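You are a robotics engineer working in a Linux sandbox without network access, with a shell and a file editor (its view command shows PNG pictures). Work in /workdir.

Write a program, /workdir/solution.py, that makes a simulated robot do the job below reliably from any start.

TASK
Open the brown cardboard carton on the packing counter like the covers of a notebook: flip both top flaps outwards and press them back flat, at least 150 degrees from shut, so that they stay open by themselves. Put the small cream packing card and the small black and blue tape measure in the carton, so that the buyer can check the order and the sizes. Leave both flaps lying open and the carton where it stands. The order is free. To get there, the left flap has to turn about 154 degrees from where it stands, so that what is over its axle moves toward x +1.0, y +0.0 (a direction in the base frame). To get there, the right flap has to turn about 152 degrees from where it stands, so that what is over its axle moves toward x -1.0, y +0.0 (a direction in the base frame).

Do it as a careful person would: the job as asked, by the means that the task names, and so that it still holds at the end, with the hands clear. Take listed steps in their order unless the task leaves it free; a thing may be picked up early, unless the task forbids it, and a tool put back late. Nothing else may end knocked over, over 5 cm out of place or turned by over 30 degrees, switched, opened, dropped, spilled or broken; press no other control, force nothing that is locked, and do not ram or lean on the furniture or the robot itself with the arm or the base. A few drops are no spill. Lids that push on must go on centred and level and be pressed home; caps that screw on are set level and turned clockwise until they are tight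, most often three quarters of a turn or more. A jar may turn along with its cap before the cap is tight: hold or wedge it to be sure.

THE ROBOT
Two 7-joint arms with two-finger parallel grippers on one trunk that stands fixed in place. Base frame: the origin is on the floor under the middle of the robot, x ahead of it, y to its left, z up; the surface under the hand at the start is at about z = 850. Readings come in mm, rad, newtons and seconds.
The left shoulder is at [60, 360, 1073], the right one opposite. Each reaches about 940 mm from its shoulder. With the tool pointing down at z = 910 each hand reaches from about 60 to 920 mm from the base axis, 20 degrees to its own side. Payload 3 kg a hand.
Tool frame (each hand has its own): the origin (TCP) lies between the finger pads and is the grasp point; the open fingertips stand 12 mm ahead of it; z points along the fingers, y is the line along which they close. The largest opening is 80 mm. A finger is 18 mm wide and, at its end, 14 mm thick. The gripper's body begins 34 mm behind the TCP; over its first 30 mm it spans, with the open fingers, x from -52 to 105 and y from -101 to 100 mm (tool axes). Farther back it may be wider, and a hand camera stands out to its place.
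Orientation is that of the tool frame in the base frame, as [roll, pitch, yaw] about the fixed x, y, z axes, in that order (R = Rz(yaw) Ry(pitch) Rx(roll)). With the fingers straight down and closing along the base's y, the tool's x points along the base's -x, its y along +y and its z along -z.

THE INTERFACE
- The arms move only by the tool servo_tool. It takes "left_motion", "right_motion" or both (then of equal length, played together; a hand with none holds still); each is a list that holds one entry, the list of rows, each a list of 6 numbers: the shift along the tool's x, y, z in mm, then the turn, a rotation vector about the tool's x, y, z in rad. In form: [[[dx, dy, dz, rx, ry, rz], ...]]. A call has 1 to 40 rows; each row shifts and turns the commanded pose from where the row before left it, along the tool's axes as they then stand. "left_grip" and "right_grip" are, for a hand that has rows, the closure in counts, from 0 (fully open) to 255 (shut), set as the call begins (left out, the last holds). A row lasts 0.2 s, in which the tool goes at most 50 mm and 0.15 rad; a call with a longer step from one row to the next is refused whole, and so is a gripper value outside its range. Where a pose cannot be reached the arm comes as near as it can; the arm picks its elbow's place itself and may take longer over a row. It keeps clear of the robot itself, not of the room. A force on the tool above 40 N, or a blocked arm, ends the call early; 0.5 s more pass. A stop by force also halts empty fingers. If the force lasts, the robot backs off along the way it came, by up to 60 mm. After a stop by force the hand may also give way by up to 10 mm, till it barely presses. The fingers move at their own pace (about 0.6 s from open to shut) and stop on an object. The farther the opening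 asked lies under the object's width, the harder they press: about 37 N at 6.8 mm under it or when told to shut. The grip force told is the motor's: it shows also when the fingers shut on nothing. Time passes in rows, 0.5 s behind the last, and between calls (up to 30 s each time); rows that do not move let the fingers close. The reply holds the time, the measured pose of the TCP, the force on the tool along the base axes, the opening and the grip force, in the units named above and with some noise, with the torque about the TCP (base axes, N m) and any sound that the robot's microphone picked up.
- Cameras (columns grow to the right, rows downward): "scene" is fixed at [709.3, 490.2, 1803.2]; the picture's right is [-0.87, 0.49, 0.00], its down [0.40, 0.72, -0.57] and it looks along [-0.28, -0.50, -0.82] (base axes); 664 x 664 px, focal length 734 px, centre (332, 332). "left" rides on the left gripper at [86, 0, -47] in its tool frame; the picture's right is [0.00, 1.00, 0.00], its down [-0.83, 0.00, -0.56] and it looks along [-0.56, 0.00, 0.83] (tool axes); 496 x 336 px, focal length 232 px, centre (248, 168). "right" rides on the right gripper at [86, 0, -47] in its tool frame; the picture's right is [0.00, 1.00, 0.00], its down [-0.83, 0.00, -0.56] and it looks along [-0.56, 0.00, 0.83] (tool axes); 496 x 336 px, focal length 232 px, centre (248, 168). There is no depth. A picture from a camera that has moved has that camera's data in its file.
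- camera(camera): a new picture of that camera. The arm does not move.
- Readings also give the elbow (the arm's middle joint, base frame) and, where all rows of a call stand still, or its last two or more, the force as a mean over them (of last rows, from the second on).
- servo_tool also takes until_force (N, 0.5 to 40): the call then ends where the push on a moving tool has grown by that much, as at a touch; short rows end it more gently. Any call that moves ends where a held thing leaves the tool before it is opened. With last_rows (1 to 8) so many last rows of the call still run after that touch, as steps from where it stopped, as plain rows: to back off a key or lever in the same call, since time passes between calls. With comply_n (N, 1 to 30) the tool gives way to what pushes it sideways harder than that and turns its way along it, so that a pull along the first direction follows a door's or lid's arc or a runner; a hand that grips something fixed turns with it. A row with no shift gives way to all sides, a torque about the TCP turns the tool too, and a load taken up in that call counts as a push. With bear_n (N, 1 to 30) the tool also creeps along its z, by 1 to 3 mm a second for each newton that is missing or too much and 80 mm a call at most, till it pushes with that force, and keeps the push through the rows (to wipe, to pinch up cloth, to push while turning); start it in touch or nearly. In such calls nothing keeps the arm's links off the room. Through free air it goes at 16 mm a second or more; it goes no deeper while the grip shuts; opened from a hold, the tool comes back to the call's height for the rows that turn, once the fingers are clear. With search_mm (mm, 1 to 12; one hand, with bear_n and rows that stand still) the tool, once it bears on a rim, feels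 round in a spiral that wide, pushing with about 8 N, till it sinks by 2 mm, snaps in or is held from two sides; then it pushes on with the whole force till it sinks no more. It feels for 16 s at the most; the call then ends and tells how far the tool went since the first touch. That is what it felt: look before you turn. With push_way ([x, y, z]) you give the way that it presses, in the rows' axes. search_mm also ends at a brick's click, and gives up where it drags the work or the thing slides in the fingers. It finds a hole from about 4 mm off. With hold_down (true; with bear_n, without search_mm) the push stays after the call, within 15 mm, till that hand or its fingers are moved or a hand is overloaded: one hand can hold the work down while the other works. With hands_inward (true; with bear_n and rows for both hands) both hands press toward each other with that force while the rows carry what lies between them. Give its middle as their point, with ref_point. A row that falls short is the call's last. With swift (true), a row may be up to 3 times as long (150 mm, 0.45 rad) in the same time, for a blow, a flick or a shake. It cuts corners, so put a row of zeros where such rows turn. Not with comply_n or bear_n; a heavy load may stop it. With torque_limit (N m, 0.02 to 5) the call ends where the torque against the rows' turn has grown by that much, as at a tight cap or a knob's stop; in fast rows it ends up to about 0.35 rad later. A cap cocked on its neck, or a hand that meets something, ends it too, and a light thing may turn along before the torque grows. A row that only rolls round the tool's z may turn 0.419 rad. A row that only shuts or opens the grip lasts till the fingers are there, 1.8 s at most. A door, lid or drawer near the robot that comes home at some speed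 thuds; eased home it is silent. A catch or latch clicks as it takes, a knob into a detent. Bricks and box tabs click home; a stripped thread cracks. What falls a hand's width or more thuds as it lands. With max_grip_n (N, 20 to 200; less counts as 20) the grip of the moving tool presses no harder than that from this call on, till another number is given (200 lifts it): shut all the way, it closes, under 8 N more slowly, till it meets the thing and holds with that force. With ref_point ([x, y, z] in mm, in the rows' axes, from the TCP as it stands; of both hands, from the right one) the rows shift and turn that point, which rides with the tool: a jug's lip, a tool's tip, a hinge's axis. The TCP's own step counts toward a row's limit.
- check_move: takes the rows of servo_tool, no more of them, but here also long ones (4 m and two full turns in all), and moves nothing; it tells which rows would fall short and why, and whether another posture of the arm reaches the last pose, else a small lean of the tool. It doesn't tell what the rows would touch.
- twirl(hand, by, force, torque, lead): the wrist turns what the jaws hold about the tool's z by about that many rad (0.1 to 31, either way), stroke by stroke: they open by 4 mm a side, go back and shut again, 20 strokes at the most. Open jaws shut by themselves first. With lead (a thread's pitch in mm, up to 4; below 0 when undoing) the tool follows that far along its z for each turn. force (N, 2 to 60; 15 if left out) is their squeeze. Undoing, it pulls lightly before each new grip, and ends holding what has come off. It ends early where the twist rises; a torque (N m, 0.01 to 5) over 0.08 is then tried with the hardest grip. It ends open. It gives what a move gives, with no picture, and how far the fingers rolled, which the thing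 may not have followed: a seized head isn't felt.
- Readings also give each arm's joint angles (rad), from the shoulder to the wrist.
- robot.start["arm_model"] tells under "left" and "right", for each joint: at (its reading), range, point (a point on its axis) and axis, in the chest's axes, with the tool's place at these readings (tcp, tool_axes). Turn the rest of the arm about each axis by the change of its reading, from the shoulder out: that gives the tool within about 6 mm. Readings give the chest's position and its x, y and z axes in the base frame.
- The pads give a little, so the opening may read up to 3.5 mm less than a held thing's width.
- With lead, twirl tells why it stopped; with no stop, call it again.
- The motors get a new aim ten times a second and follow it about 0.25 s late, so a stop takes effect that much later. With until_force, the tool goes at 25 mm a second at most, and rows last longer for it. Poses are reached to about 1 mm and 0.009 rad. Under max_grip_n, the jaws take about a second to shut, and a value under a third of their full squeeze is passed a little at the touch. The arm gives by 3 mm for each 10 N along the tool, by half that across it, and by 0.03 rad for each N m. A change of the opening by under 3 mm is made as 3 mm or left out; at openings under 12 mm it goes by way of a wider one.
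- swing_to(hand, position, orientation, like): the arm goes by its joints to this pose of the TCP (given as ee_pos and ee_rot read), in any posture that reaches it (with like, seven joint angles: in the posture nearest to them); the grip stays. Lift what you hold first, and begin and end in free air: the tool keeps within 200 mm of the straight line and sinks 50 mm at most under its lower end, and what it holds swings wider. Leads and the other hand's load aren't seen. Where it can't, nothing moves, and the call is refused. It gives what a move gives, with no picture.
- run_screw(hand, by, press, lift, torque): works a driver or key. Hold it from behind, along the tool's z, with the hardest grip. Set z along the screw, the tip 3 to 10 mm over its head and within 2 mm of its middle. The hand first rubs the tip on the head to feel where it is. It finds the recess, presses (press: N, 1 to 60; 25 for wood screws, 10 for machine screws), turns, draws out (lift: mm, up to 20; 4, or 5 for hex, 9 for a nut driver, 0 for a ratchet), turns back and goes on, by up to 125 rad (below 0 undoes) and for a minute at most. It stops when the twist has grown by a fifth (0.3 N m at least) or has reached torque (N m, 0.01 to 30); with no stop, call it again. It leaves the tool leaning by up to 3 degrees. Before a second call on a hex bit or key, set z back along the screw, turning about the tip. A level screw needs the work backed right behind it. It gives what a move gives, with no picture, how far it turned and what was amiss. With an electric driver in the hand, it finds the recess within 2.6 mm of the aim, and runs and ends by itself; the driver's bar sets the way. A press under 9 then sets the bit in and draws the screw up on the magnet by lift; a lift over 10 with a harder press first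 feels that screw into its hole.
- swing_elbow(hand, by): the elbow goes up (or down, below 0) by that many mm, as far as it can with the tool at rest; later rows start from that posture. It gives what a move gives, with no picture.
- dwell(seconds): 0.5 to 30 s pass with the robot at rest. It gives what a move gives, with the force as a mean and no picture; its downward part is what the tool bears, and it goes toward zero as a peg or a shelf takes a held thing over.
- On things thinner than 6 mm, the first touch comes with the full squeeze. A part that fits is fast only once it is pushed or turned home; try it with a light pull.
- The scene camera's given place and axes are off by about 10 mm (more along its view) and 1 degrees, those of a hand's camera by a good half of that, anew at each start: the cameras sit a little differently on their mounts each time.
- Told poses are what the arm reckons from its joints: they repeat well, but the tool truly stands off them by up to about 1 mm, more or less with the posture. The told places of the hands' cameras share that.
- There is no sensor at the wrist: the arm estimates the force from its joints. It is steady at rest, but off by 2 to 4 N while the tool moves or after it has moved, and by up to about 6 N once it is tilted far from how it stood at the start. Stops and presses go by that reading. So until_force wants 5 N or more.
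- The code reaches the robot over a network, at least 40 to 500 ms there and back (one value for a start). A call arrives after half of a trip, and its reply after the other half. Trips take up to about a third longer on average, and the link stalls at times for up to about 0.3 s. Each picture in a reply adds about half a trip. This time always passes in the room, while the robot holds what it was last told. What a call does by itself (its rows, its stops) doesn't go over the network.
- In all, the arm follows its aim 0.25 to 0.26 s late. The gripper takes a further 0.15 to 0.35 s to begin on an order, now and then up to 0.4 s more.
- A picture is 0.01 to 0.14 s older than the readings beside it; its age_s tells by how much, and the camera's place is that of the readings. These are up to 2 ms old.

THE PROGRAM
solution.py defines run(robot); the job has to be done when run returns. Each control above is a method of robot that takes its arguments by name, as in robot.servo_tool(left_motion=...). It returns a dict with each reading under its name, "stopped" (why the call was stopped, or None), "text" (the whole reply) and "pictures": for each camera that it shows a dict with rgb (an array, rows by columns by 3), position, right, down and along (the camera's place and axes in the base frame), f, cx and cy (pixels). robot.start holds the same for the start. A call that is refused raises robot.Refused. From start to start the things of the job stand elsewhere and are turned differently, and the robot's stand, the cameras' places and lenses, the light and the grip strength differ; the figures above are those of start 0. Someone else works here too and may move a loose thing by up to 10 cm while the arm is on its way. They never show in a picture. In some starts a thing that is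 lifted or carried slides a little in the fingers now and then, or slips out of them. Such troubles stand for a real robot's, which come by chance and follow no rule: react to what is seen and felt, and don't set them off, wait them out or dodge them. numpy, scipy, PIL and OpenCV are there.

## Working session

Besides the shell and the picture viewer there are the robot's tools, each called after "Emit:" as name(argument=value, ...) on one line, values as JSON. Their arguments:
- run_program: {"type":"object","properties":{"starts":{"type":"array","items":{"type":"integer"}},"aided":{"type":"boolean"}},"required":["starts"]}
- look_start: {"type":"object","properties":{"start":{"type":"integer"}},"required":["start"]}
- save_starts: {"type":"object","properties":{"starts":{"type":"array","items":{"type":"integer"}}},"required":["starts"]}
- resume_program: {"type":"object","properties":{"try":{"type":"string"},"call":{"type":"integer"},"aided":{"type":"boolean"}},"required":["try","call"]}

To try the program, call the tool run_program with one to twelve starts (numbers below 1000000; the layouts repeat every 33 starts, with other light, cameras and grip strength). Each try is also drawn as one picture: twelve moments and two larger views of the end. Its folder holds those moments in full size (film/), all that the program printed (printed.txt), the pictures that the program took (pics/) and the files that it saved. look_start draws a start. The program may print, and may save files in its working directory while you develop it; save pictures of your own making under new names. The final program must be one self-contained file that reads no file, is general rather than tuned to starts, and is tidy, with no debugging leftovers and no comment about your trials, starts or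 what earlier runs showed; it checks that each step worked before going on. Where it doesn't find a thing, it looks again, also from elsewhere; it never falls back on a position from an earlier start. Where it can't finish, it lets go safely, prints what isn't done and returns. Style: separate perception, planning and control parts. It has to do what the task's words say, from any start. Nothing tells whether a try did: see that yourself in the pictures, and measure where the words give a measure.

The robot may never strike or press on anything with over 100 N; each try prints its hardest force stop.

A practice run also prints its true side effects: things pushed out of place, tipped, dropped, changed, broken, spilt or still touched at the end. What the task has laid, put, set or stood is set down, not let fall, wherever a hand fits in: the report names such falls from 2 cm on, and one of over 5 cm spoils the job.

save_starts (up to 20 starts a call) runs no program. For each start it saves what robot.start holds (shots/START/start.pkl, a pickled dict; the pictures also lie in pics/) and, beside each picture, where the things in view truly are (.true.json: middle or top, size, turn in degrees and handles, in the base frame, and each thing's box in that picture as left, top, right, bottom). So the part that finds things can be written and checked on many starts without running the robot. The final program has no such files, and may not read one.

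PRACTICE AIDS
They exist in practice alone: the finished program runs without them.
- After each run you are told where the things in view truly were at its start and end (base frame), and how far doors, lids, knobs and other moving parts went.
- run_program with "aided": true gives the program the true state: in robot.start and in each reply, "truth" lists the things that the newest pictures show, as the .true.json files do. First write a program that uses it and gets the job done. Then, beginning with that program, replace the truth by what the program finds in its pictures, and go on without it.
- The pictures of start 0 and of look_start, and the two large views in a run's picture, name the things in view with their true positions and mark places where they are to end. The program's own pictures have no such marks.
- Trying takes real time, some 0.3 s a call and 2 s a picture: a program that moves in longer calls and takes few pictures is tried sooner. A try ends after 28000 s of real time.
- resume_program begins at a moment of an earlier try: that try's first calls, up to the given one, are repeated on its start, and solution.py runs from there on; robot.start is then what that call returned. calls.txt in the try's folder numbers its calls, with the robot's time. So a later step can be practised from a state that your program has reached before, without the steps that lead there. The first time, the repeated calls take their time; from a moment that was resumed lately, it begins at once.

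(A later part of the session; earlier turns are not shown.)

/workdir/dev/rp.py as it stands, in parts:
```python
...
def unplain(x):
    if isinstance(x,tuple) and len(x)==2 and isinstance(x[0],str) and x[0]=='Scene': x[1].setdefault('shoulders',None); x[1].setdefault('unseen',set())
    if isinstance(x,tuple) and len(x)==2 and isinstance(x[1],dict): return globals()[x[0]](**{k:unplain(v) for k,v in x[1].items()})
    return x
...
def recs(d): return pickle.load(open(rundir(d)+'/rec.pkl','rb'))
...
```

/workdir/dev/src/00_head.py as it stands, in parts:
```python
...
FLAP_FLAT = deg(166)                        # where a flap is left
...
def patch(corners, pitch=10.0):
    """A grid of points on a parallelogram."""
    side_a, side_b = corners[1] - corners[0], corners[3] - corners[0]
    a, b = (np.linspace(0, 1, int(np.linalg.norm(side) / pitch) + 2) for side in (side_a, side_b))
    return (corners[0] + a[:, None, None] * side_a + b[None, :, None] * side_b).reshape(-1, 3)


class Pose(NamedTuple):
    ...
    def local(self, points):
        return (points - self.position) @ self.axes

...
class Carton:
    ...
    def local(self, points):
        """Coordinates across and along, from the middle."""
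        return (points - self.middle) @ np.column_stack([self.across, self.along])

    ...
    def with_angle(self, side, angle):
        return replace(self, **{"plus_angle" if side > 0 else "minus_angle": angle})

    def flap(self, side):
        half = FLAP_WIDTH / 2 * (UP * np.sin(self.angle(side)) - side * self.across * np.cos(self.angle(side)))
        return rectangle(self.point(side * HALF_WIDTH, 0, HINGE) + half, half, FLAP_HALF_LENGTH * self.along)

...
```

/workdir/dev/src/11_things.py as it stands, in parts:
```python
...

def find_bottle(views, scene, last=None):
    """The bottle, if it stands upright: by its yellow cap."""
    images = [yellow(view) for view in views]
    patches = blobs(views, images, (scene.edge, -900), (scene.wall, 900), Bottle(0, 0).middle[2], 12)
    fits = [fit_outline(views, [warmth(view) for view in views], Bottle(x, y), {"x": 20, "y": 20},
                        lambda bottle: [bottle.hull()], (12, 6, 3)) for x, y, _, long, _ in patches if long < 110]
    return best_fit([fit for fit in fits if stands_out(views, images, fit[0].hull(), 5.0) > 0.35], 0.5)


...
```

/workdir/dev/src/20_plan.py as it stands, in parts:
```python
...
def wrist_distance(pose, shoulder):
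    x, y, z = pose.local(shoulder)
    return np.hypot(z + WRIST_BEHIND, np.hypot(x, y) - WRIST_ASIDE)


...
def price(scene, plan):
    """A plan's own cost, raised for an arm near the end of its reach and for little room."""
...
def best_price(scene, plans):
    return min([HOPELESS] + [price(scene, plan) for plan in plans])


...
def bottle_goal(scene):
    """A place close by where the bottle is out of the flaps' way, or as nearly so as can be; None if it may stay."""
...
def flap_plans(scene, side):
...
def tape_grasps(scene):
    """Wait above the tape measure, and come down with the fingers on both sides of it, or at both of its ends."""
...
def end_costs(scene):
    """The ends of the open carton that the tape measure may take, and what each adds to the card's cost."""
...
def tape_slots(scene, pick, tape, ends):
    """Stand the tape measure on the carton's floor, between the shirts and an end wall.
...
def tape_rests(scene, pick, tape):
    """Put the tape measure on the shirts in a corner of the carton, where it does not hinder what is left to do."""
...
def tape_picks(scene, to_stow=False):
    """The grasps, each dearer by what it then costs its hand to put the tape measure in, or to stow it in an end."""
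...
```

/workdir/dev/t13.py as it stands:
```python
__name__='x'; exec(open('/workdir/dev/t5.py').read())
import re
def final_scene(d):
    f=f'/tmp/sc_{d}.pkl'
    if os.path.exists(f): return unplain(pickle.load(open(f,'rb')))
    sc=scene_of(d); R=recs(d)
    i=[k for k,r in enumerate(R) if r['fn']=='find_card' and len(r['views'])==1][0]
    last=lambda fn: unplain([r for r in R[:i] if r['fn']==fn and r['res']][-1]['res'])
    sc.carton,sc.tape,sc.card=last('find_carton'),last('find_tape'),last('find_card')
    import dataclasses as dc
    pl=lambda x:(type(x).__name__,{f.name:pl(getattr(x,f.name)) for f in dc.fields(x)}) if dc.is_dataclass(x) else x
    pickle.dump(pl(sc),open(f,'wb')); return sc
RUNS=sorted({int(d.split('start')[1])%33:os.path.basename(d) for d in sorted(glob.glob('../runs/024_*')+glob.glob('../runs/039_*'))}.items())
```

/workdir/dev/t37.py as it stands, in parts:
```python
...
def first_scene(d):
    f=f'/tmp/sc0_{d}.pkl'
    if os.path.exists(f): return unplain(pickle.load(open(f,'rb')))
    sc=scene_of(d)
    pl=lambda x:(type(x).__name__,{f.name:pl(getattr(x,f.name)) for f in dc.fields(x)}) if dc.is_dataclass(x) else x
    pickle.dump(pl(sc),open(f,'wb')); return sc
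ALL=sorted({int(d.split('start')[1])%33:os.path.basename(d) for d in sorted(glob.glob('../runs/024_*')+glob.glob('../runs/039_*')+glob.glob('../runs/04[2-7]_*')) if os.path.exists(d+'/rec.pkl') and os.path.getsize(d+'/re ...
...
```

View /workdir/runs/055_start122/film.png

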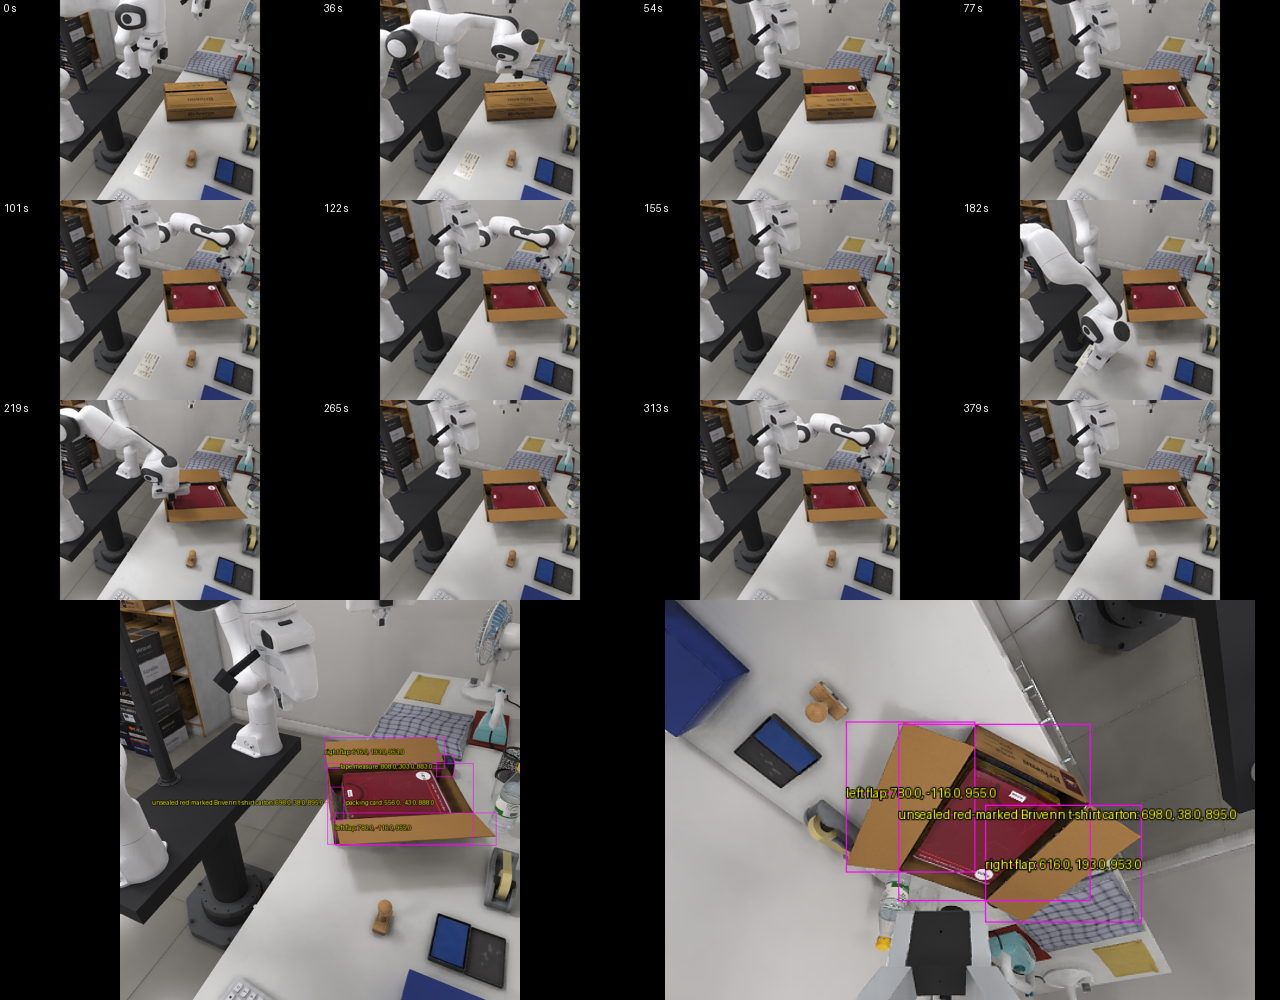

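```bash
cd /workdir && cat > dev/t45.py <<'EOF'
import sys; args=sys.argv[1:]; sys.argv=sys.argv[:1]
exec(open('/workdir/dev/t37.py').read())
def show(s,d):
    sc=first_scene(d); out=[]
    if getattr(sc,'bottle',None) is None:
        b=[r for r in recs(d) if r['fn']=='find_bottle' and r['res']]
        if b: sc.bottle=unplain(b[0]['res']); sc.bottle=bottle_goal(sc) or sc.bottle
    for order in [(1,),(-1,),(1,-1),(-1,1)]:
        state,c=sc,[]
        for side in order:
            c.append(best_price(state,flap_plans(state,side))); state=replace(state,carton=state.carton.with_angle(side,FLAP_FLAT))
            c.append(max(0,180-np.linalg.norm((patch(state.carton.flap(side))-sc.tape.middle)[:,:2],axis=1).min()))
        c.append(best_price(state,tape_picks(state))); out.append('%s %4.0f %s'%(order,sum(c),[int(x) for x in c]))
    print(s,' | '.join(out),flush=True)
if args[0] in '01':
    for s,d in ALL[int(args[0])::2]: show(s,d)
else:
    for d in args: show(d,d)
EOF
python3 dev/t45.py 055_start122; (python3 dev/t45.py 0 > /tmp/o1 & python3 dev/t45.py 1 > /tmp/o2; wait); sort -n /tmp/o1 /tmp/o2
```

```text
055_start122 (1,) 1119 [39, 0, 1079] | (-1,)  990 [82, 144, 763] | (1, -1)  945 [39, 0, 82, 144, 678] | (-1, 1)  937 [82, 144, 32, 0, 678]
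0 (1,)  387 [46, 0, 340] | (-1,)  460 [8, 77, 373] | (1, -1)  268 [46, 0, 8, 77, 135] | (-1, 1)  268 [8, 77, 46, 0, 135]
1 (1,)  428 [48, 0, 379] | (-1,) 3183 [7, 175, 3000] | (1, -1) 3232 [48, 0, 7, 175, 3000] | (-1, 1) 3232 [7, 175, 48, 0, 3000]
2 (1,)  423 [48, 6, 368] | (-1,)  491 [6, 101, 383] | (1, -1)  316 [48, 6, 6, 101, 154] | (-1, 1)  316 [6, 101, 48, 6, 154]
3 (1,)  392 [51, 0, 340] | (-1,)  423 [24, 50, 347] | (1, -1)  244 [51, 0, 19, 50, 121] | (-1, 1)  249 [24, 50, 51, 0, 121]
4 (1,)  355 [46, 0, 308] | (-1,) 3184 [8, 175, 3000] | (1, -1) 3231 [46, 0, 8, 175, 3000] | (-1, 1) 3231 [8, 175, 46, 0, 3000]
5 (1,)  526 [70, 107, 347] | (-1,)  394 [11, 0, 382] | (1, -1)  384 [70, 107, 11, 0, 193] | (-1, 1)  384 [11, 0, 70, 107, 193]
6 (1,)  557 [63, 123, 369] | (-1,)  410 [29, 0, 381] | (1, -1)  537 [63, 123, 29, 0, 320] | (-1, 1)  537 [29, 0, 63, 123, 320]
7 (1,)  405 [38, 0, 365] | (-1,)  499 [31, 93, 373] | (1, -1)  330 [38, 0, 21, 93, 176] | (-1, 1)  341 [31, 93, 38, 0, 176]
8 (1,)  351 [20, 0, 330] | (-1,)  357 [28, 9, 318] | (1, -1)  206 [20, 0, 28, 9, 147] | (-1, 1)  206 [28, 9, 20, 0, 147]
9 (1,)  414 [54, 47, 311] | (-1,)  376 [0, 0, 374] | (1, -1)  234 [54, 47, 0, 0, 130] | (-1, 1)  234 [0, 0, 54, 47, 130]
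10 (1,)  447 [54, 0, 392] | (-1,)  493 [102, 35, 354] | (1, -1)  396 [54, 0, 100, 35, 204] | (-1, 1)  398 [102, 35, 54, 0, 204]
11 (1,)  427 [48, 0, 378] | (-1,)  542 [45, 115, 381] | (1, -1)  535 [48, 0, 40, 115, 330] | (-1, 1)  540 [45, 115, 48, 0, 330]
12 (1,)  483 [18, 0, 464] | (-1,)  803 [106, 176, 519] | (1, -1)  712 [18, 0, 106, 176, 410] | (-1, 1)  712 [106, 176, 18, 0, 410]
13 (1,)  391 [58, 0, 332] | (-1,)  355 [0, 0, 354] | (1, -1)  183 [58, 0, 0, 0, 123] | (-1, 1)  183 [0, 0, 58, 0, 123]
14 (1,)  446 [59, 0, 386] | (-1,)  407 [39, 24, 342] | (1, -1)  267 [59, 0, 37, 24, 144] | (-1, 1)  268 [39, 24, 59, 0, 144]
15 (1,)  414 [50, 0, 363] | (-1,)  514 [0, 100, 412] | (1, -1)  469 [50, 0, 0, 100, 317] | (-1, 1)  469 [0, 100, 50, 0, 317]
16 (1,)  437 [84, 0, 352] | (-1,)  383 [8, 0, 375] | (1, -1)  250 [84, 0, 8, 0, 157] | (-1, 1)  250 [8, 0, 84, 0, 157]
18 (1,)  429 [51, 38, 339] | (-1,)  396 [45, 0, 350] | (1, -1)  248 [51, 38, 42, 0, 116] | (-1, 1)  251 [45, 0, 51, 38, 116]
19 (1,)  524 [89, 0, 434] | (-1,)  472 [59, 0, 412] | (1, -1)  288 [89, 0, 54, 0, 144] | (-1, 1)  293 [59, 0, 89, 0, 144]
20 (1,)  464 [55, 94, 313] | (-1,)  380 [0, 0, 380] | (1, -1)  276 [55, 94, 0, 0, 125] | (-1, 1)  276 [0, 0, 55, 94, 125]
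21 (1,)  356 [57, 0, 298] | (-1,)  353 [0, 0, 352] | (1, -1)  175 [57, 0, 0, 0, 117] | (-1, 1)  175 [0, 0, 57, 0, 117]
22 (1,)  407 [47, 0, 359] | (-1,)  825 [34, 126, 664] | (1, -1)  802 [47, 0, 23, 126, 605] | (-1, 1)  814 [34, 126, 47, 0, 605]
23 (1,) 1143 [38, 0, 1104] | (-1,) 1053 [82, 144, 825] | (1, -1) 1023 [38, 0, 82, 144, 756] | (-1, 1) 1016 [82, 144, 31, 0, 756]
24 (1,)  442 [47, 0, 394] | (-1,)  458 [57, 43, 356] | (1, -1)  287 [47, 0, 53, 43, 142] | (-1, 1)  292 [57, 43, 47, 0, 142]
25 (1,) 1456 [91, 34, 1330] | (-1,)  737 [42, 0, 695] | (1, -1)  411 [91, 34, 42, 0, 243] | (-1, 1)  406 [42, 0, 87, 34, 243]
26 (1,)  400 [44, 0, 354] | (-1,)  439 [7, 66, 366] | (1, -1)  249 [44, 0, 7, 66, 131] | (-1, 1)  249 [7, 66, 44, 0, 131]
27 (1,)  440 [51, 0, 388] | (-1,)  538 [85, 80, 371] | (1, -1)  390 [51, 0, 76, 80, 181] | (-1, 1)  399 [85, 80, 51, 0, 181]
28 (1,)  436 [87, 54, 294] | (-1,)  389 [5, 0, 382] | (1, -1)  282 [87, 54, 5, 0, 135] | (-1, 1)  282 [5, 0, 87, 54, 135]
```

```bash
cd /workdir && cat > dev/t46.py <<'EOF'
import sys; args=sys.argv[1:]; sys.argv=sys.argv[:1]
exec(open('/workdir/dev/t37.py').read())
sc0=first_scene(args[0])
for order in [(1,),(-1,),(1,-1)]:
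    sc=copy.copy(sc0)
    for side in order: sc.carton=sc.carton.with_angle(side,FLAP_FLAT)
    print(order)
    gs=sorted((g for g in tape_grasps(sc) if g.room>0),key=lambda p:price(sc,p))
    for g in gs[:6]:
        q=min([*tape_slots(sc,g,sc.tape,end_costs(sc)),*tape_rests(sc,g,sc.tape)],key=lambda p:price(sc,p))
        p=g.legs[1][0]; R=lambda pl:max(wrist_distance(x,SH[pl.hand]) for x in pl.path)
        print('  ',g.hand,'o%.0f h%.0f z'%(g.opening,p.position[2]-850),np.round(p.axes[:,2],2).tolist(),'room %.0f reach %.0f price %.0f'%(g.room,R(g),price(sc,g)),'->',q.goal.level,sc.carton.local(q.goal.middle),'room %.0f reach %.0f cost %.0f price %.0f'%(q.room,R(q),q.cost,price(sc,q)))
EOF
python3 dev/t46.py 055_start122; for d in runs/*_start23 runs/*start56; do echo $d; grep "^open_\|^put_\|SETB" $d/log.txt | head -5 | tr '\n' ' '; grep -A9 "^put_tape" $d/log.txt | grep plan | head -3;  done 2>/dev/null | tail -22
```

```text
(1,)
   left o80 h42 z [-0.0, -0.0, -1.0] room 17 reach 670 price 12 -> 929.0 [56. 84.] room 40 reach 743 cost 405 price 1067
   left o54 h46 z [0.0, -0.0, -1.0] room 24 reach 670 price 21 -> 929.0 [56. 84.] room 20 reach 744 cost 385 price 1068
   left o80 h46 z [-0.0, -0.0, -1.0] room 18 reach 670 price 24 -> 929.0 [56. 84.] room 40 reach 744 cost 405 price 1088
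   left o54 h46 z [-0.0, 0.0, -1.0] room 24 reach 670 price 26 -> 929.0 [56. 84.] room 20 reach 744 cost 382 price 1065
   left o54 h52 z [0.0, -0.0, -1.0] room 25 reach 671 price 33 -> 929.0 [56. 84.] room 21 reach 745 cost 385 price 1100
   left o54 h46 z [0.11, -0.18, -0.98] room 29 reach 638 price 34 -> 929.0 [56. 84.] room 19 reach 715 cost 426 price 498
(-1,)
   left o80 h50 z [-0.18, -0.11, -0.98] room 2 reach 722 price 428 -> 929.0 [-56.  84.] room 40 reach 630 cost 335 price 335
   left o80 h50 z [-0.29, -0.18, -0.94] room 7 reach 756 price 1029 -> 929.0 [-56.  84.] room 40 reach 608 cost 335 price 335
   left o80 h46 z [-0.29, -0.18, -0.94] room 4 reach 755 price 1065 -> 929.0 [-56.  84.] room 40 reach 607 cost 335 price 335
   left o80 h50 z [-0.29, -0.18, -0.94] room 7 reach 756 price 1073 -> 929.0 [-56.  84.] room 25 reach 608 cost 335 price 335
   left o80 h42 z [-0.29, -0.18, -0.94] room 2 reach 755 price 1100 -> 929.0 [-56.  84.] room 40 reach 607 cost 335 price 335
   left o80 h42 z [-0.29, -0.18, -0.94] room 3 reach 755 price 1131 -> 929.0 [-56.  84.] room 17 reach 607 cost 335 price 343
(1, -1)
   left o80 h50 z [-0.18, -0.11, -0.98] room 2 reach 722 price 428 -> 853.0 [  0. 163.] room 11 reach 718 cost 97 price 250
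   left o80 h50 z [-0.29, -0.18, -0.94] room 7 reach 756 price 1029 -> 853.0 [  0. 163.] room 11 reach 698 cost 97 price 159
   left o80 h46 z [-0.29, -0.18, -0.94] room 4 reach 755 price 1065 -> 853.0 [  0. 163.] room 7 reach 697 cost 97 price 168
   left o80 h50 z [-0.29, -0.18, -0.94] room 7 reach 756 price 1073 -> 929.0 [-56.  84.] room 25 reach 608 cost 293 price 293
   left o80 h42 z [-0.29, -0.18, -0.94] room 2 reach 755 price 1100 -> 853.0 [  0. 163.] room 4 reach 696 cost 97 price 249
   left o80 h42 z [-0.29, -0.18, -0.94] room 3 reach 755 price 1131 -> 929.0 [-56.  84.] room 17 reach 607 cost 293 price 302
runs/013_start23
runs/017_start23
open_flap 1 put_tape open_flap -1   SETBACK there is no room for the hand, or no arm reaches open_flap -1     plan left [808.3 301.2 971. ] z [0.0, -0.0, -1.0] cost 22 room 26 open 54 0.7s
    plan left [806.6 302.2 971. ] z [0.0, -0.0, -1.0] cost 22 room 27 open 54 0.7s
runs/018_start23
open_flap 1 put_tape open_flap -1   SETBACK there is no room for the hand, or no arm reaches open_flap -1     plan left [807.9 303.2 971. ] z [-0.0, 0.0, -1.0] cost 24 room 33 open 54 1.0s
    plan left [808.4 302.6 971. ] z [-0.0, 0.0, -1.0] cost 26 room 28 open 54 0.6s
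    plan left [ 637.9  -66.2 1020. ] z [0.0, 0.0, -1.0] cost 145 room 40 open 54 0.6s
runs/020_start23
open_flap 1 put_tape   SETBACK the tape measure is not where it was put_tape   SETBACK the tape measure is not where it was     plan left [807.5 303.2 971. ] z [-0.0, 0.0, -1.0] cost 24 room 31 open 54 0.9s
    plan left [808.4 303.  971. ] z [-0.0, 0.0, -1.0] cost 26 room 27 open 54 0.6s
    plan left [807. 303. 971.] z [-0.0, 0.0, -1.0] cost 25 room 30 open 54 1.1s
runs/021_start23
open_flap 1 put_tape open_flap -1 put_card   SETBACK the card is not where it was     plan left [807.8 303.2 971. ] z [-0.0, 0.0, -1.0] cost 25 room 28 open 54 0.6s
    plan left [807.8 302.4 971. ] z [-0.0, 0.0, -1.0] cost 26 room 25 open 54 0.6s
runs/024_start23
open_flap 1 put_tape open_flap -1 put_card   SETBACK the card did not come to the edge     plan left [808.  303.1 971. ] z [-0.0, 0.0, -1.0] cost 964 room 29 open 54 2.5s
    plan left [807.5 302.6 971. ] z [-0.0, 0.0, -1.0] cost 964 room 25 open 54 1.1s
runs/008_start56
```

```bash
cd /workdir; ls; ls dev; wc -l dev/src/*.py; cat dev/mk.sh
```

```text
dev
pics
runs
shots
solution.py
start0
a.png
b.png
debug.py
e1.py
e10.py
e11.py
e2.py
e3.py
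e4.py
e5.py
e6.py
e7.py
e8.py
e9.py
k1.py
kin.py
lib.py
ls.py
m0.png
m12.png
m24.png
m36.png
mk.sh
mx.sh
old
rp.py
src
sub.py
summ.py
t1.py
t10.py
t11.py
t12.py
t13.py
t14.py
t15.py
t2.py
t20.py
t21.py
t22.py
t23.py
t24.py
t25.py
t26.py
t27.py
t28.py
t29.py
t3.py
t30.py
t31.py
t32.py
t33.py
t34.py
t35.py
t36.py
t37.py
t38.py
t39.py
t4.py
t40.py
t41.py
t42.py
t43.py
t44.py
t45.py
t46.py
t5.py
t6.py
t7.py
t8.py
t9.py
toy
vis.py
x0.py
x1.py
xl.py
  335 dev/src/00_head.py
  156 dev/src/10_view.py
  369 dev/src/11_things.py
   97 dev/src/12_room.py
  528 dev/src/20_plan.py
  108 dev/src/30_control.py
  352 dev/src/40_job.py
 1945 total
cd /workdir; cat dev/src/*.py > solution.py; [ "$1" = clean ] || cat dev/debug.py >> solution.py; python3 -c "import ast;ast.parse(open('solution.py').read())"; wc -l solution.py
```

```bash
cd /workdir; cat dev/src/00_head.py dev/src/10_view.py
```

```text
"""Open the carton and put the tape measure and the packing card in it.

A flap is hooked with the shut fingers and swung over; if the water bottle stands in its way, that
is first stood a little aside. The tape measure and the card are stood in the two free ends of the
carton, between the shirts and the wall. If an open flap would cover the tape measure, it waits on
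the shirts till that flap is open. The card is slid part way over the counter's edge and taken by
its faces. After each step the hands stand back and look, and what they see decides the next step.

Units are mm, rad and N, in the robot's base frame unless said otherwise.
"""
import copy
import itertools
from collections import Counter
from contextlib import contextmanager, suppress
from dataclasses import dataclass, replace
from functools import cache, partial
from typing import NamedTuple

import cv2
import numpy as np
from scipy import ndimage
from scipy.optimize import least_squares
from scipy.spatial import cKDTree
from scipy.spatial.transform import Rotation

deg = np.radians
AHEAD, LEFT, UP = np.eye(3)
CIRCLE = np.array([(np.cos(angle), np.sin(angle), 0.0) for angle in np.arange(16) * np.pi / 8])
HANDS = ("left", "right")
OTHER = {"left": "right", "right": "left"}
SAME_PLACE = 9.0                            # how far apart two sightings of a thing that has not moved may be

# The counter and the things of the job.
TOP = 850.0
HANDLE_DEPTH, HANDLE_TOP = 40.0, TOP - 48   # the cupboard handles below the counter's edge
HALF_WIDTH, HALF_LENGTH = 118.5, 185.0      # the carton, across and along its hinges
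FLOOR, SHIRTS, RIM, HINGE = TOP + 3, TOP + 79, TOP + 89, TOP + 91
SHIRTS_HALF_WIDTH, SHIRTS_HALF_LENGTH = 108.0, 138.0
END_PLACE = 163.0                           # along the carton: amid the free end between the shirts and the wall
FLAP_WIDTH, FLAP_HALF_LENGTH, BOARD = 114.0, 183.0, 3.0
FLAP_FLAT = deg(166)                        # where a flap is left
FLAP_OPEN = deg(157)                        # the 150 degrees asked for, and a margin for measuring
CARD_LENGTH, CARD_WIDTH = 127.0, 76.0
TAPE_LENGTH, TAPE_THICKNESS, TAPE_HEIGHT = 72.0, 32.0, 67.0
BOTTLE_RADIUS, BOTTLE_SHOULDER = 32.0, TOP + 155
CAP_RADIUS, CAP_FOOT, CAP_TOP = 16.0, TOP + 197, TOP + 216

# The hand, in its tool frame.
SHUT, AJAR, WIDE = 0.0, 13.0, 80.0
TIP, FINGER_HALF_WIDTH = 12.0, 9.0
CAMERA_PLACE = np.array([86.0, 0.0, -47.0])
CAMERA_PITCH = deg(34.3)
CAMERA_AXES = np.array([[0.0, -np.cos(CAMERA_PITCH), -np.sin(CAMERA_PITCH)],
                        [1.0, 0.0, 0.0],
                        [0.0, -np.sin(CAMERA_PITCH), np.cos(CAMERA_PITCH)]])
PADS = (np.array([9.0, 0.0, -2.6]) - CAMERA_PLACE) @ CAMERA_AXES    # their middle as the camera sees it, in its axes


class Setback(Exception):
    """A step did not work out; the job takes stock and goes on from what it then sees."""


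class Lost(Setback):
    """The fingers hold nothing."""


# ======================================================================================
# Geometry
# ======================================================================================

def unit(vector):
    return vector / np.linalg.norm(vector, axis=-1, keepdims=True)


def heading(yaw):
    return np.array([np.cos(yaw), np.sin(yaw), 0.0])


def folded(yaw):
    """The same line's direction, within a quarter turn of 0."""
    return (yaw + np.pi / 2) % np.pi - np.pi / 2


def yaw_between(a, b):
    """The turn about the upright from one direction to another, seen from above."""
    return np.arctan2(np.cross(a, b)[2], a[:2] @ b[:2])


def turn(rotation_vector):
    return Rotation.from_rotvec(rotation_vector).as_matrix()


def frame(z, x):
    """The axes whose z is given and whose x is as near to the given one as it can be."""
    z = unit(z)
    x = unit(x - z * (x @ z))
    return np.column_stack([x, np.cross(z, x), z])


def at_height(point, z):
    return np.array([point[0], point[1], z])


def rectangle(middle, half_a, half_b):
    return np.array([middle + i * half_a + j * half_b for i, j in ((-1, -1), (1, -1), (1, 1), (-1, 1))])


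def patch(corners, pitch=10.0):
    """A grid of points on a parallelogram."""
    side_a, side_b = corners[1] - corners[0], corners[3] - corners[0]
    a, b = (np.linspace(0, 1, int(np.linalg.norm(side) / pitch) + 2) for side in (side_a, side_b))
    return (corners[0] + a[:, None, None] * side_a + b[None, :, None] * side_b).reshape(-1, 3)


class Pose(NamedTuple):
    position: np.ndarray
    axes: np.ndarray

    def shifted(self, shift):
        return Pose(self.position + shift, self.axes)

    def carried(self, thing, goal):
        """This pose, moved along with a thing that goes to its goal."""
        rotation = turn((goal.yaw - thing.yaw) * UP)
        return Pose(goal.middle + rotation @ (self.position - thing.middle), rotation @ self.axes)

    def local(self, points):
        return (points - self.position) @ self.axes

    def placed(self, points):
        return self.position + points @ self.axes.T

    def turn_to(self, other):
        """The rotation vector, in this pose's axes, that leads to the other's axes."""
        return Rotation.from_matrix(self.axes.T @ other.axes).as_rotvec()

    def distance(self, other):
        """A measure in mm of both shift and turn."""
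        return np.linalg.norm(other.position - self.position) + 100 * np.linalg.norm(self.turn_to(other))


def in_steps(path, step, angle):
    """The poses that divide a path into steps no longer than these, without its first."""
    poses = []
    for a, b in zip(path, path[1:]):
        shift, twist = b.position - a.position, a.turn_to(b)
        count = int(max(np.linalg.norm(shift) / step, np.linalg.norm(twist) / angle)) + 1
        poses += [Pose(a.position + shift * part, a.axes @ turn(twist * part))
                  for part in np.arange(1, count + 1) / count]
    return poses


@dataclass(frozen=True)
class Carton:
    """Flap `side` (+1 or -1) has its hinge at side * HALF_WIDTH along `across`."""
    x: float
    y: float
    yaw: float
    plus_angle: float
    minus_angle: float

    @property
    def middle(self):
        return self.point(0, 0, TOP)

    @property
    def across(self):
        return heading(self.yaw)

    @property
    def along(self):
        return heading(self.yaw + np.pi / 2)

    def point(self, across, along, z):
        return np.array([self.x, self.y, z]) + across * self.across + along * self.along

    def local(self, points):
        """Coordinates across and along, from the middle."""
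        return (points - self.middle) @ np.column_stack([self.across, self.along])

    def angle(self, side):
        return self.plus_angle if side > 0 else self.minus_angle

    def with_angle(self, side, angle):
        return replace(self, **{"plus_angle" if side > 0 else "minus_angle": angle})

    def flap(self, side):
        half = FLAP_WIDTH / 2 * (UP * np.sin(self.angle(side)) - side * self.across * np.cos(self.angle(side)))
        return rectangle(self.point(side * HALF_WIDTH, 0, HINGE) + half, half, FLAP_HALF_LENGTH * self.along)

    def bears(self, thing):
        """Whether a thing's middle is over the inside of the carton, or of an open flap."""
        across, along = self.local(thing.middle)
        width = HALF_WIDTH + FLAP_WIDTH * max(0, -np.cos(self.angle(across)))
        return abs(across) < width and abs(along) < HALF_LENGTH and self.angle(across) > deg(60)

    def holds(self, thing):
        """Whether a thing lies within the walls, with no part of it on a flap."""
        return self.bears(thing) and np.abs(self.local(thing.hull())[:, 0]).max() < HALF_WIDTH + 2

    def sweep_gap(self, point):
        """How far a point is, seen from above, from the carton with its flaps open; below 0 within them."""
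        beyond = np.abs(self.local(point)) - [HALF_WIDTH - FLAP_WIDTH * np.cos(FLAP_FLAT), FLAP_HALF_LENGTH]
        return np.linalg.norm(np.maximum(beyond, 0)) + min(beyond.max(), 0)

    def draped(self, points):
        """The points, let down on the shirts or on an open flap."""
        across = self.local(points)[..., :1]
        out, slope = np.abs(across) - HALF_WIDTH, -np.tan(np.where(across > 0, self.plus_angle, self.minus_angle))
        z = np.interp(out, (-5, 0), (SHIRTS, HINGE + BOARD / 2)) + np.maximum(out, 0) * np.clip(slope, 0, 1)
        return np.concatenate([points[..., :2], z], axis=-1)

    def shirts(self):
        """Points on top of the shirts, short of their rounded ends."""
        halves = SHIRTS_HALF_WIDTH * self.across, (SHIRTS_HALF_LENGTH - 20) * self.along
        return patch(rectangle(self.point(0, 0, SHIRTS), *halves), 20.0)

    def outline(self, z):
        return rectangle(self.point(0, 0, z), HALF_WIDTH * self.across, HALF_LENGTH * self.along)

    def hulls(self):
        return [np.concatenate([self.outline(TOP), self.outline(HINGE)]), self.flap(1), self.flap(-1)]

    def may_hide(self, point, eye):
        """False if both lie beyond the same end or side of the carton."""
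        extent, both = self.local(np.concatenate(self.hulls())), self.local(np.array([point, eye]))
        return not np.any((both > extent.max(0)).all(0) | (both < extent.min(0)).all(0))

    def points(self):
        foot, rim = self.outline(TOP), self.outline(RIM)
        faces = [np.array([foot[i - 1], foot[i], rim[i], rim[i - 1]]) for i in range(4)]
        faces += [self.flap(side) + BOARD / 2 * UP for side in (-1, 1)]
        return np.concatenate([patch(face, 12.0) for face in faces])


@dataclass(frozen=True)
class Card:
    """It lies flat at height `level`, or stands on the carton's FLOOR; `yaw` is the direction of its short sides."""
    x: float
    y: float
    yaw: float
    level: float

    @property
    def middle(self):
        return np.array([self.x, self.y, self.level + 0.5])

    def hull(self, margin=0.0):
        return rectangle(self.middle, (CARD_WIDTH / 2 - margin) * heading(self.yaw),
                         (CARD_LENGTH / 2 - margin) * heading(self.yaw + np.pi / 2))

    def gaps(self, points):
        """How far the points are from the card's outline, seen from above; below 0 within it."""
        local = (points - self.middle) @ np.column_stack([heading(self.yaw), heading(self.yaw + np.pi / 2)])
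        return np.max(np.abs(local) - np.array([CARD_WIDTH, CARD_LENGTH]) / 2, axis=1)


@dataclass(frozen=True)
class Tape:
    """The D-shaped case stands on its flat base or lies on a side; `yaw` is the direction of its length."""
    x: float
    y: float
    yaw: float
    level: float
    upright: bool

    @property
    def middle(self):
        return np.array([self.x, self.y, self.level + (TAPE_HEIGHT if self.upright else TAPE_THICKNESS) / 2])

    def hull(self):
        case = np.concatenate([CIRCLE[:9], [(-1, -1, 0), (1, -1, 0)]]) * [TAPE_LENGTH / 2 - 1, TAPE_HEIGHT / 2, 0]
        boss = 24 * CIRCLE[::2] + 2.5 * UP
        half = np.concatenate([case, boss]) + (TAPE_THICKNESS / 2 - 1) * UP
        sideways = heading(self.yaw + np.pi / 2)
        axes = np.array([heading(self.yaw), *((UP, sideways) if self.upright else (sideways, UP))])
        return self.middle + np.concatenate([half, half * [1, 1, -1]]) @ axes


@dataclass(frozen=True)
class Bottle:
    """The water bottle, which may stand in the way of a flap. It is seen and held by its cap."""
    x: float
    y: float

    @property
    def middle(self):
        return np.array([self.x, self.y, (CAP_FOOT + CAP_TOP) / 2])

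    def rings(self, heights):
        radii = np.interp(heights, (BOTTLE_SHOULDER, CAP_FOOT), (BOTTLE_RADIUS, CAP_RADIUS))
        return np.concatenate([at_height(self.middle, z) + radius * CIRCLE for z, radius in zip(heights, radii)])

    def hull(self):
        return self.rings((CAP_FOOT, CAP_TOP))

    def points(self):
        return self.rings(np.linspace(TOP, CAP_TOP, 12))


@dataclass
class Scene:
    """What is known of the room."""
    edge: float
    wall: float
    carton: Carton
    shoulders: dict
    unseen: set                     # the things whose place is None or a guess, till they are seen again
    clutter: np.ndarray = None      # points in the other things that stand on the counter
    marks: np.ndarray = None        # points where the counter is not bare
    card: Card = None
    tape: Tape = None
    bottle: Bottle = None
    bottle_goal: Bottle = None      # where it has to go, if it stands in the way

    def known(self, name):
        return None if name in self.unseen else getattr(self, name)

    def guess(self, name, thing):
        setattr(self, name, thing)
        self.unseen.add(name)

    def stowed(self, name):
        """Whether a thing has been seen standing in an end of the carton, where it stays."""
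        return getattr(self.known(name), "level", None) == FLOOR

    def free_ends(self, name):
        """The ends of the carton that this thing leaves free."""
        taken = np.sign(self.carton.local(self.known(name).middle)[1]) if self.stowed(name) else 0
        return [end for end in (-1, 1) if end != taken]

    def packed(self, name):
        return name not in self.unseen and self.carton.holds(getattr(self, name))


# ======================================================================================
# Perception
# ======================================================================================

def sample(image, pixels):
    """The image's values at a two-dimensional array of pixels; 0 outside of it."""
    return cv2.remap(image, pixels.astype(np.float32), None, cv2.INTER_LINEAR)


def ramp(value, low, high):
    return np.clip((value - low) / (high - low), 0.0, 1.0).astype(np.float32)


class Lens(NamedTuple):
    """How a hand camera differs from its data: a shift and a turn in its axes, and its colour cast."""
    mount: np.ndarray = np.zeros(6)
    tint: np.ndarray = np.ones(3)


class View:
    """A hand camera's picture, with its colours scaled so that the counter's white is (1, 1, 1)."""

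    def __init__(self, picture, hand, opening, lens):
        self.rgb = cv2.GaussianBlur(np.asarray(picture["rgb"], np.float32), (0, 0), 0.7)
        self.hand, self.opening, self.focal = hand, opening, float(picture["f"])
        self.middle = np.array([picture["cx"], picture["cy"]]) - 0.5
        told_axes = np.column_stack([picture[name] for name in ("right", "down", "along")])
        self.told = Pose(np.array(picture["position"], float), Rotation.from_matrix(told_axes).as_matrix())
        self.clear = self._clear_of_fingers(opening)
        self.pale = self.rgb[(self.rgb.min(2) > np.maximum(0.7 * self.rgb.max(2), 70)) & (self.clear > 0)]
        self.white = np.percentile(self.pale.max(1), 60) if len(self.pale) > 3000 else 220.0
        self.mount(lens.mount)
        self.balance(lens.tint)

    def mount(self, mount):
        self.position = self.told.position + self.told.axes @ mount[:3]
        self.axes = self.told.axes @ turn(mount[3:])

    def balance(self, tint):
        self.colour = (self.rgb / (self.white * tint)).astype(np.float32)

    def _clear_of_fingers(self, opening):
        """1 where the picture shows the room, 0 where it may show the hand's own fingers."""
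        clear = np.ones(self.rgb.shape[:2], np.float32)
        for side in (-1, 1):
            corners = np.array([(x, side * (opening / 2 + y), z) for x in (-16, 16)
                                for y, z in ((-8, 17), (22, 17), (-8, -16), (40, -34), (-2, -34))])
            local = (corners - CAMERA_PLACE) @ CAMERA_AXES
            pixels = self.middle + self.focal * local[:, :2] / local[:, 2:]
            cv2.fillConvexPoly(clear, cv2.convexHull(pixels.astype(np.int32)), 0.0)
        return clear

    def without(self, hulls):
        """The same view, with what these convex bodies cover left out."""
        view = copy.copy(self)
        view.clear = self.clear.copy()
        for hull in hulls:
            pixels = np.clip(self.project(hull), -1e4, 1e4).astype(np.int32)
            cv2.fillConvexPoly(view.clear, cv2.convexHull(pixels), 0.0)
        return view

    def within(self, pose):
        """The same view, in the frame of a pose."""
        view = copy.copy(self)
        view.position, view.axes = pose.local(self.position), pose.axes.T @ self.axes
        return view

    def project(self, points):
        local = (points - self.position) @ self.axes
        return self.middle + self.focal * local[..., :2] / np.maximum(local[..., 2:], 1.0)

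    def rays(self, pixels):
        flat = (pixels - self.middle) / self.focal
        return np.concatenate([flat, np.ones_like(flat[..., :1])], axis=-1) @ self.axes.T

    def on_level(self, pixels, z):
        rays = self.rays(pixels)
        return self.position + rays * (z - self.position[2]) / np.minimum(rays[..., 2:], -0.05)

    def pixels_per_mm(self, point):
        return self.focal / np.linalg.norm(point - self.position)


def colour_cast(views):
    pale = np.concatenate([view.pale[view.pale.max(1) > 0.8 * view.white] for view in views])
    pale = pale[pale.max(1) < 250]
    if len(pale) < 1000:
        return np.ones(3)
    tint = np.median(pale / pale.max(1, keepdims=True), axis=0)
    return tint / tint.max()


def shared_features(views):
    """For each pair of views: both, and the pixels at which they show the same features."""
    sift = cv2.SIFT_create(contrastThreshold=0.015)
    features = []
    for view in views:
        keys, descriptors = sift.detectAndCompute(view.rgb.mean(2).astype(np.uint8), view.clear.astype(np.uint8))
        if len(keys) > 1:
            features.append((view, np.array([key.pt for key in keys]) - 0.25, descriptors))
    pairs = []
    for (view_a, pixels_a, marks_a), (view_b, pixels_b, marks_b) in itertools.combinations(features, 2):
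        matches = cv2.BFMatcher().knnMatch(marks_a, marks_b, k=2)
        good = np.array([(a.queryIdx, a.trainIdx) for a, b in matches if a.distance < 0.75 * b.distance])
        if len(good) and np.linalg.norm(view_a.position - view_b.position) > 40:
            pairs.append((view_a, view_b, pixels_a[good[:, 0]], pixels_b[good[:, 1]]))
    return pairs


def find_pads(views):
    """The pixel amid the dark pads of the shut fingers, which stay put while the room changes; or None."""
    brightest = np.max([view.rgb.mean(2) / view.white for view in views], axis=0)
    dark = ndimage.binary_opening((brightest < 0.5) & (views[0].clear == 0), iterations=5)
    expected = views[0].project(views[0].told.position + views[0].told.axes @ PADS)
    pixel = np.array(ndimage.center_of_mass(dark)[::-1]) if dark.any() else None
    return pixel if pixel is not None and np.linalg.norm(pixel - expected) < 40 else None


def calibrate(views):
    """Find both hands' lenses, and apply them to the views.

    The rays of shared features have to meet, and the finger pads have to show where they are.
    """
    pairs = shared_features(views)
    shut = [[view for view in views if view.hand == hand and view.opening < 2] for hand in HANDS]
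    pads = [(some[0], pixel) for some in shut if len(some) > 2 and (pixel := find_pads(some)) is not None]
    spread = np.array([5.0] * 3 + [deg(0.5)] * 3)

    def mounts(scaled):
        return dict(zip(HANDS, scaled.reshape(2, 6) * spread))

    def misses(scaled):
        for view in views:
            view.mount(mounts(scaled)[view.hand])
        result = [0.5 * scaled]
        for view, pixel in pads:
            result.append(np.tile(0.2 * (view.project(view.told.position + view.told.axes @ PADS) - pixel), 40))
        for a, b, pixels_a, pixels_b in pairs:
            rays_a, rays_b, base = a.rays(pixels_a), b.rays(pixels_b), b.position - a.position
            plane_a, plane_b = np.cross(base, rays_a), np.cross(base, rays_b)
            slope = np.hypot(np.linalg.norm(plane_a @ b.axes[:, :2], axis=1),
                             np.linalg.norm(plane_b @ a.axes[:, :2], axis=1))
            result.append(a.focal * np.sum(plane_a * rays_b, axis=1) / slope)
        return np.concatenate(result)

    scaled = np.zeros(12)
    for tolerance in (3.0, 1.0, 0.4):
        scaled = least_squares(misses, scaled, loss="cauchy", f_scale=tolerance).x
    lenses = {hand: Lens(mount, colour_cast([view for view in views if view.hand == hand]))
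              for hand, mount in mounts(scaled).items()}
    for view in views:
        view.mount(lenses[view.hand].mount)
        view.balance(lenses[view.hand].tint)
    return lenses
```

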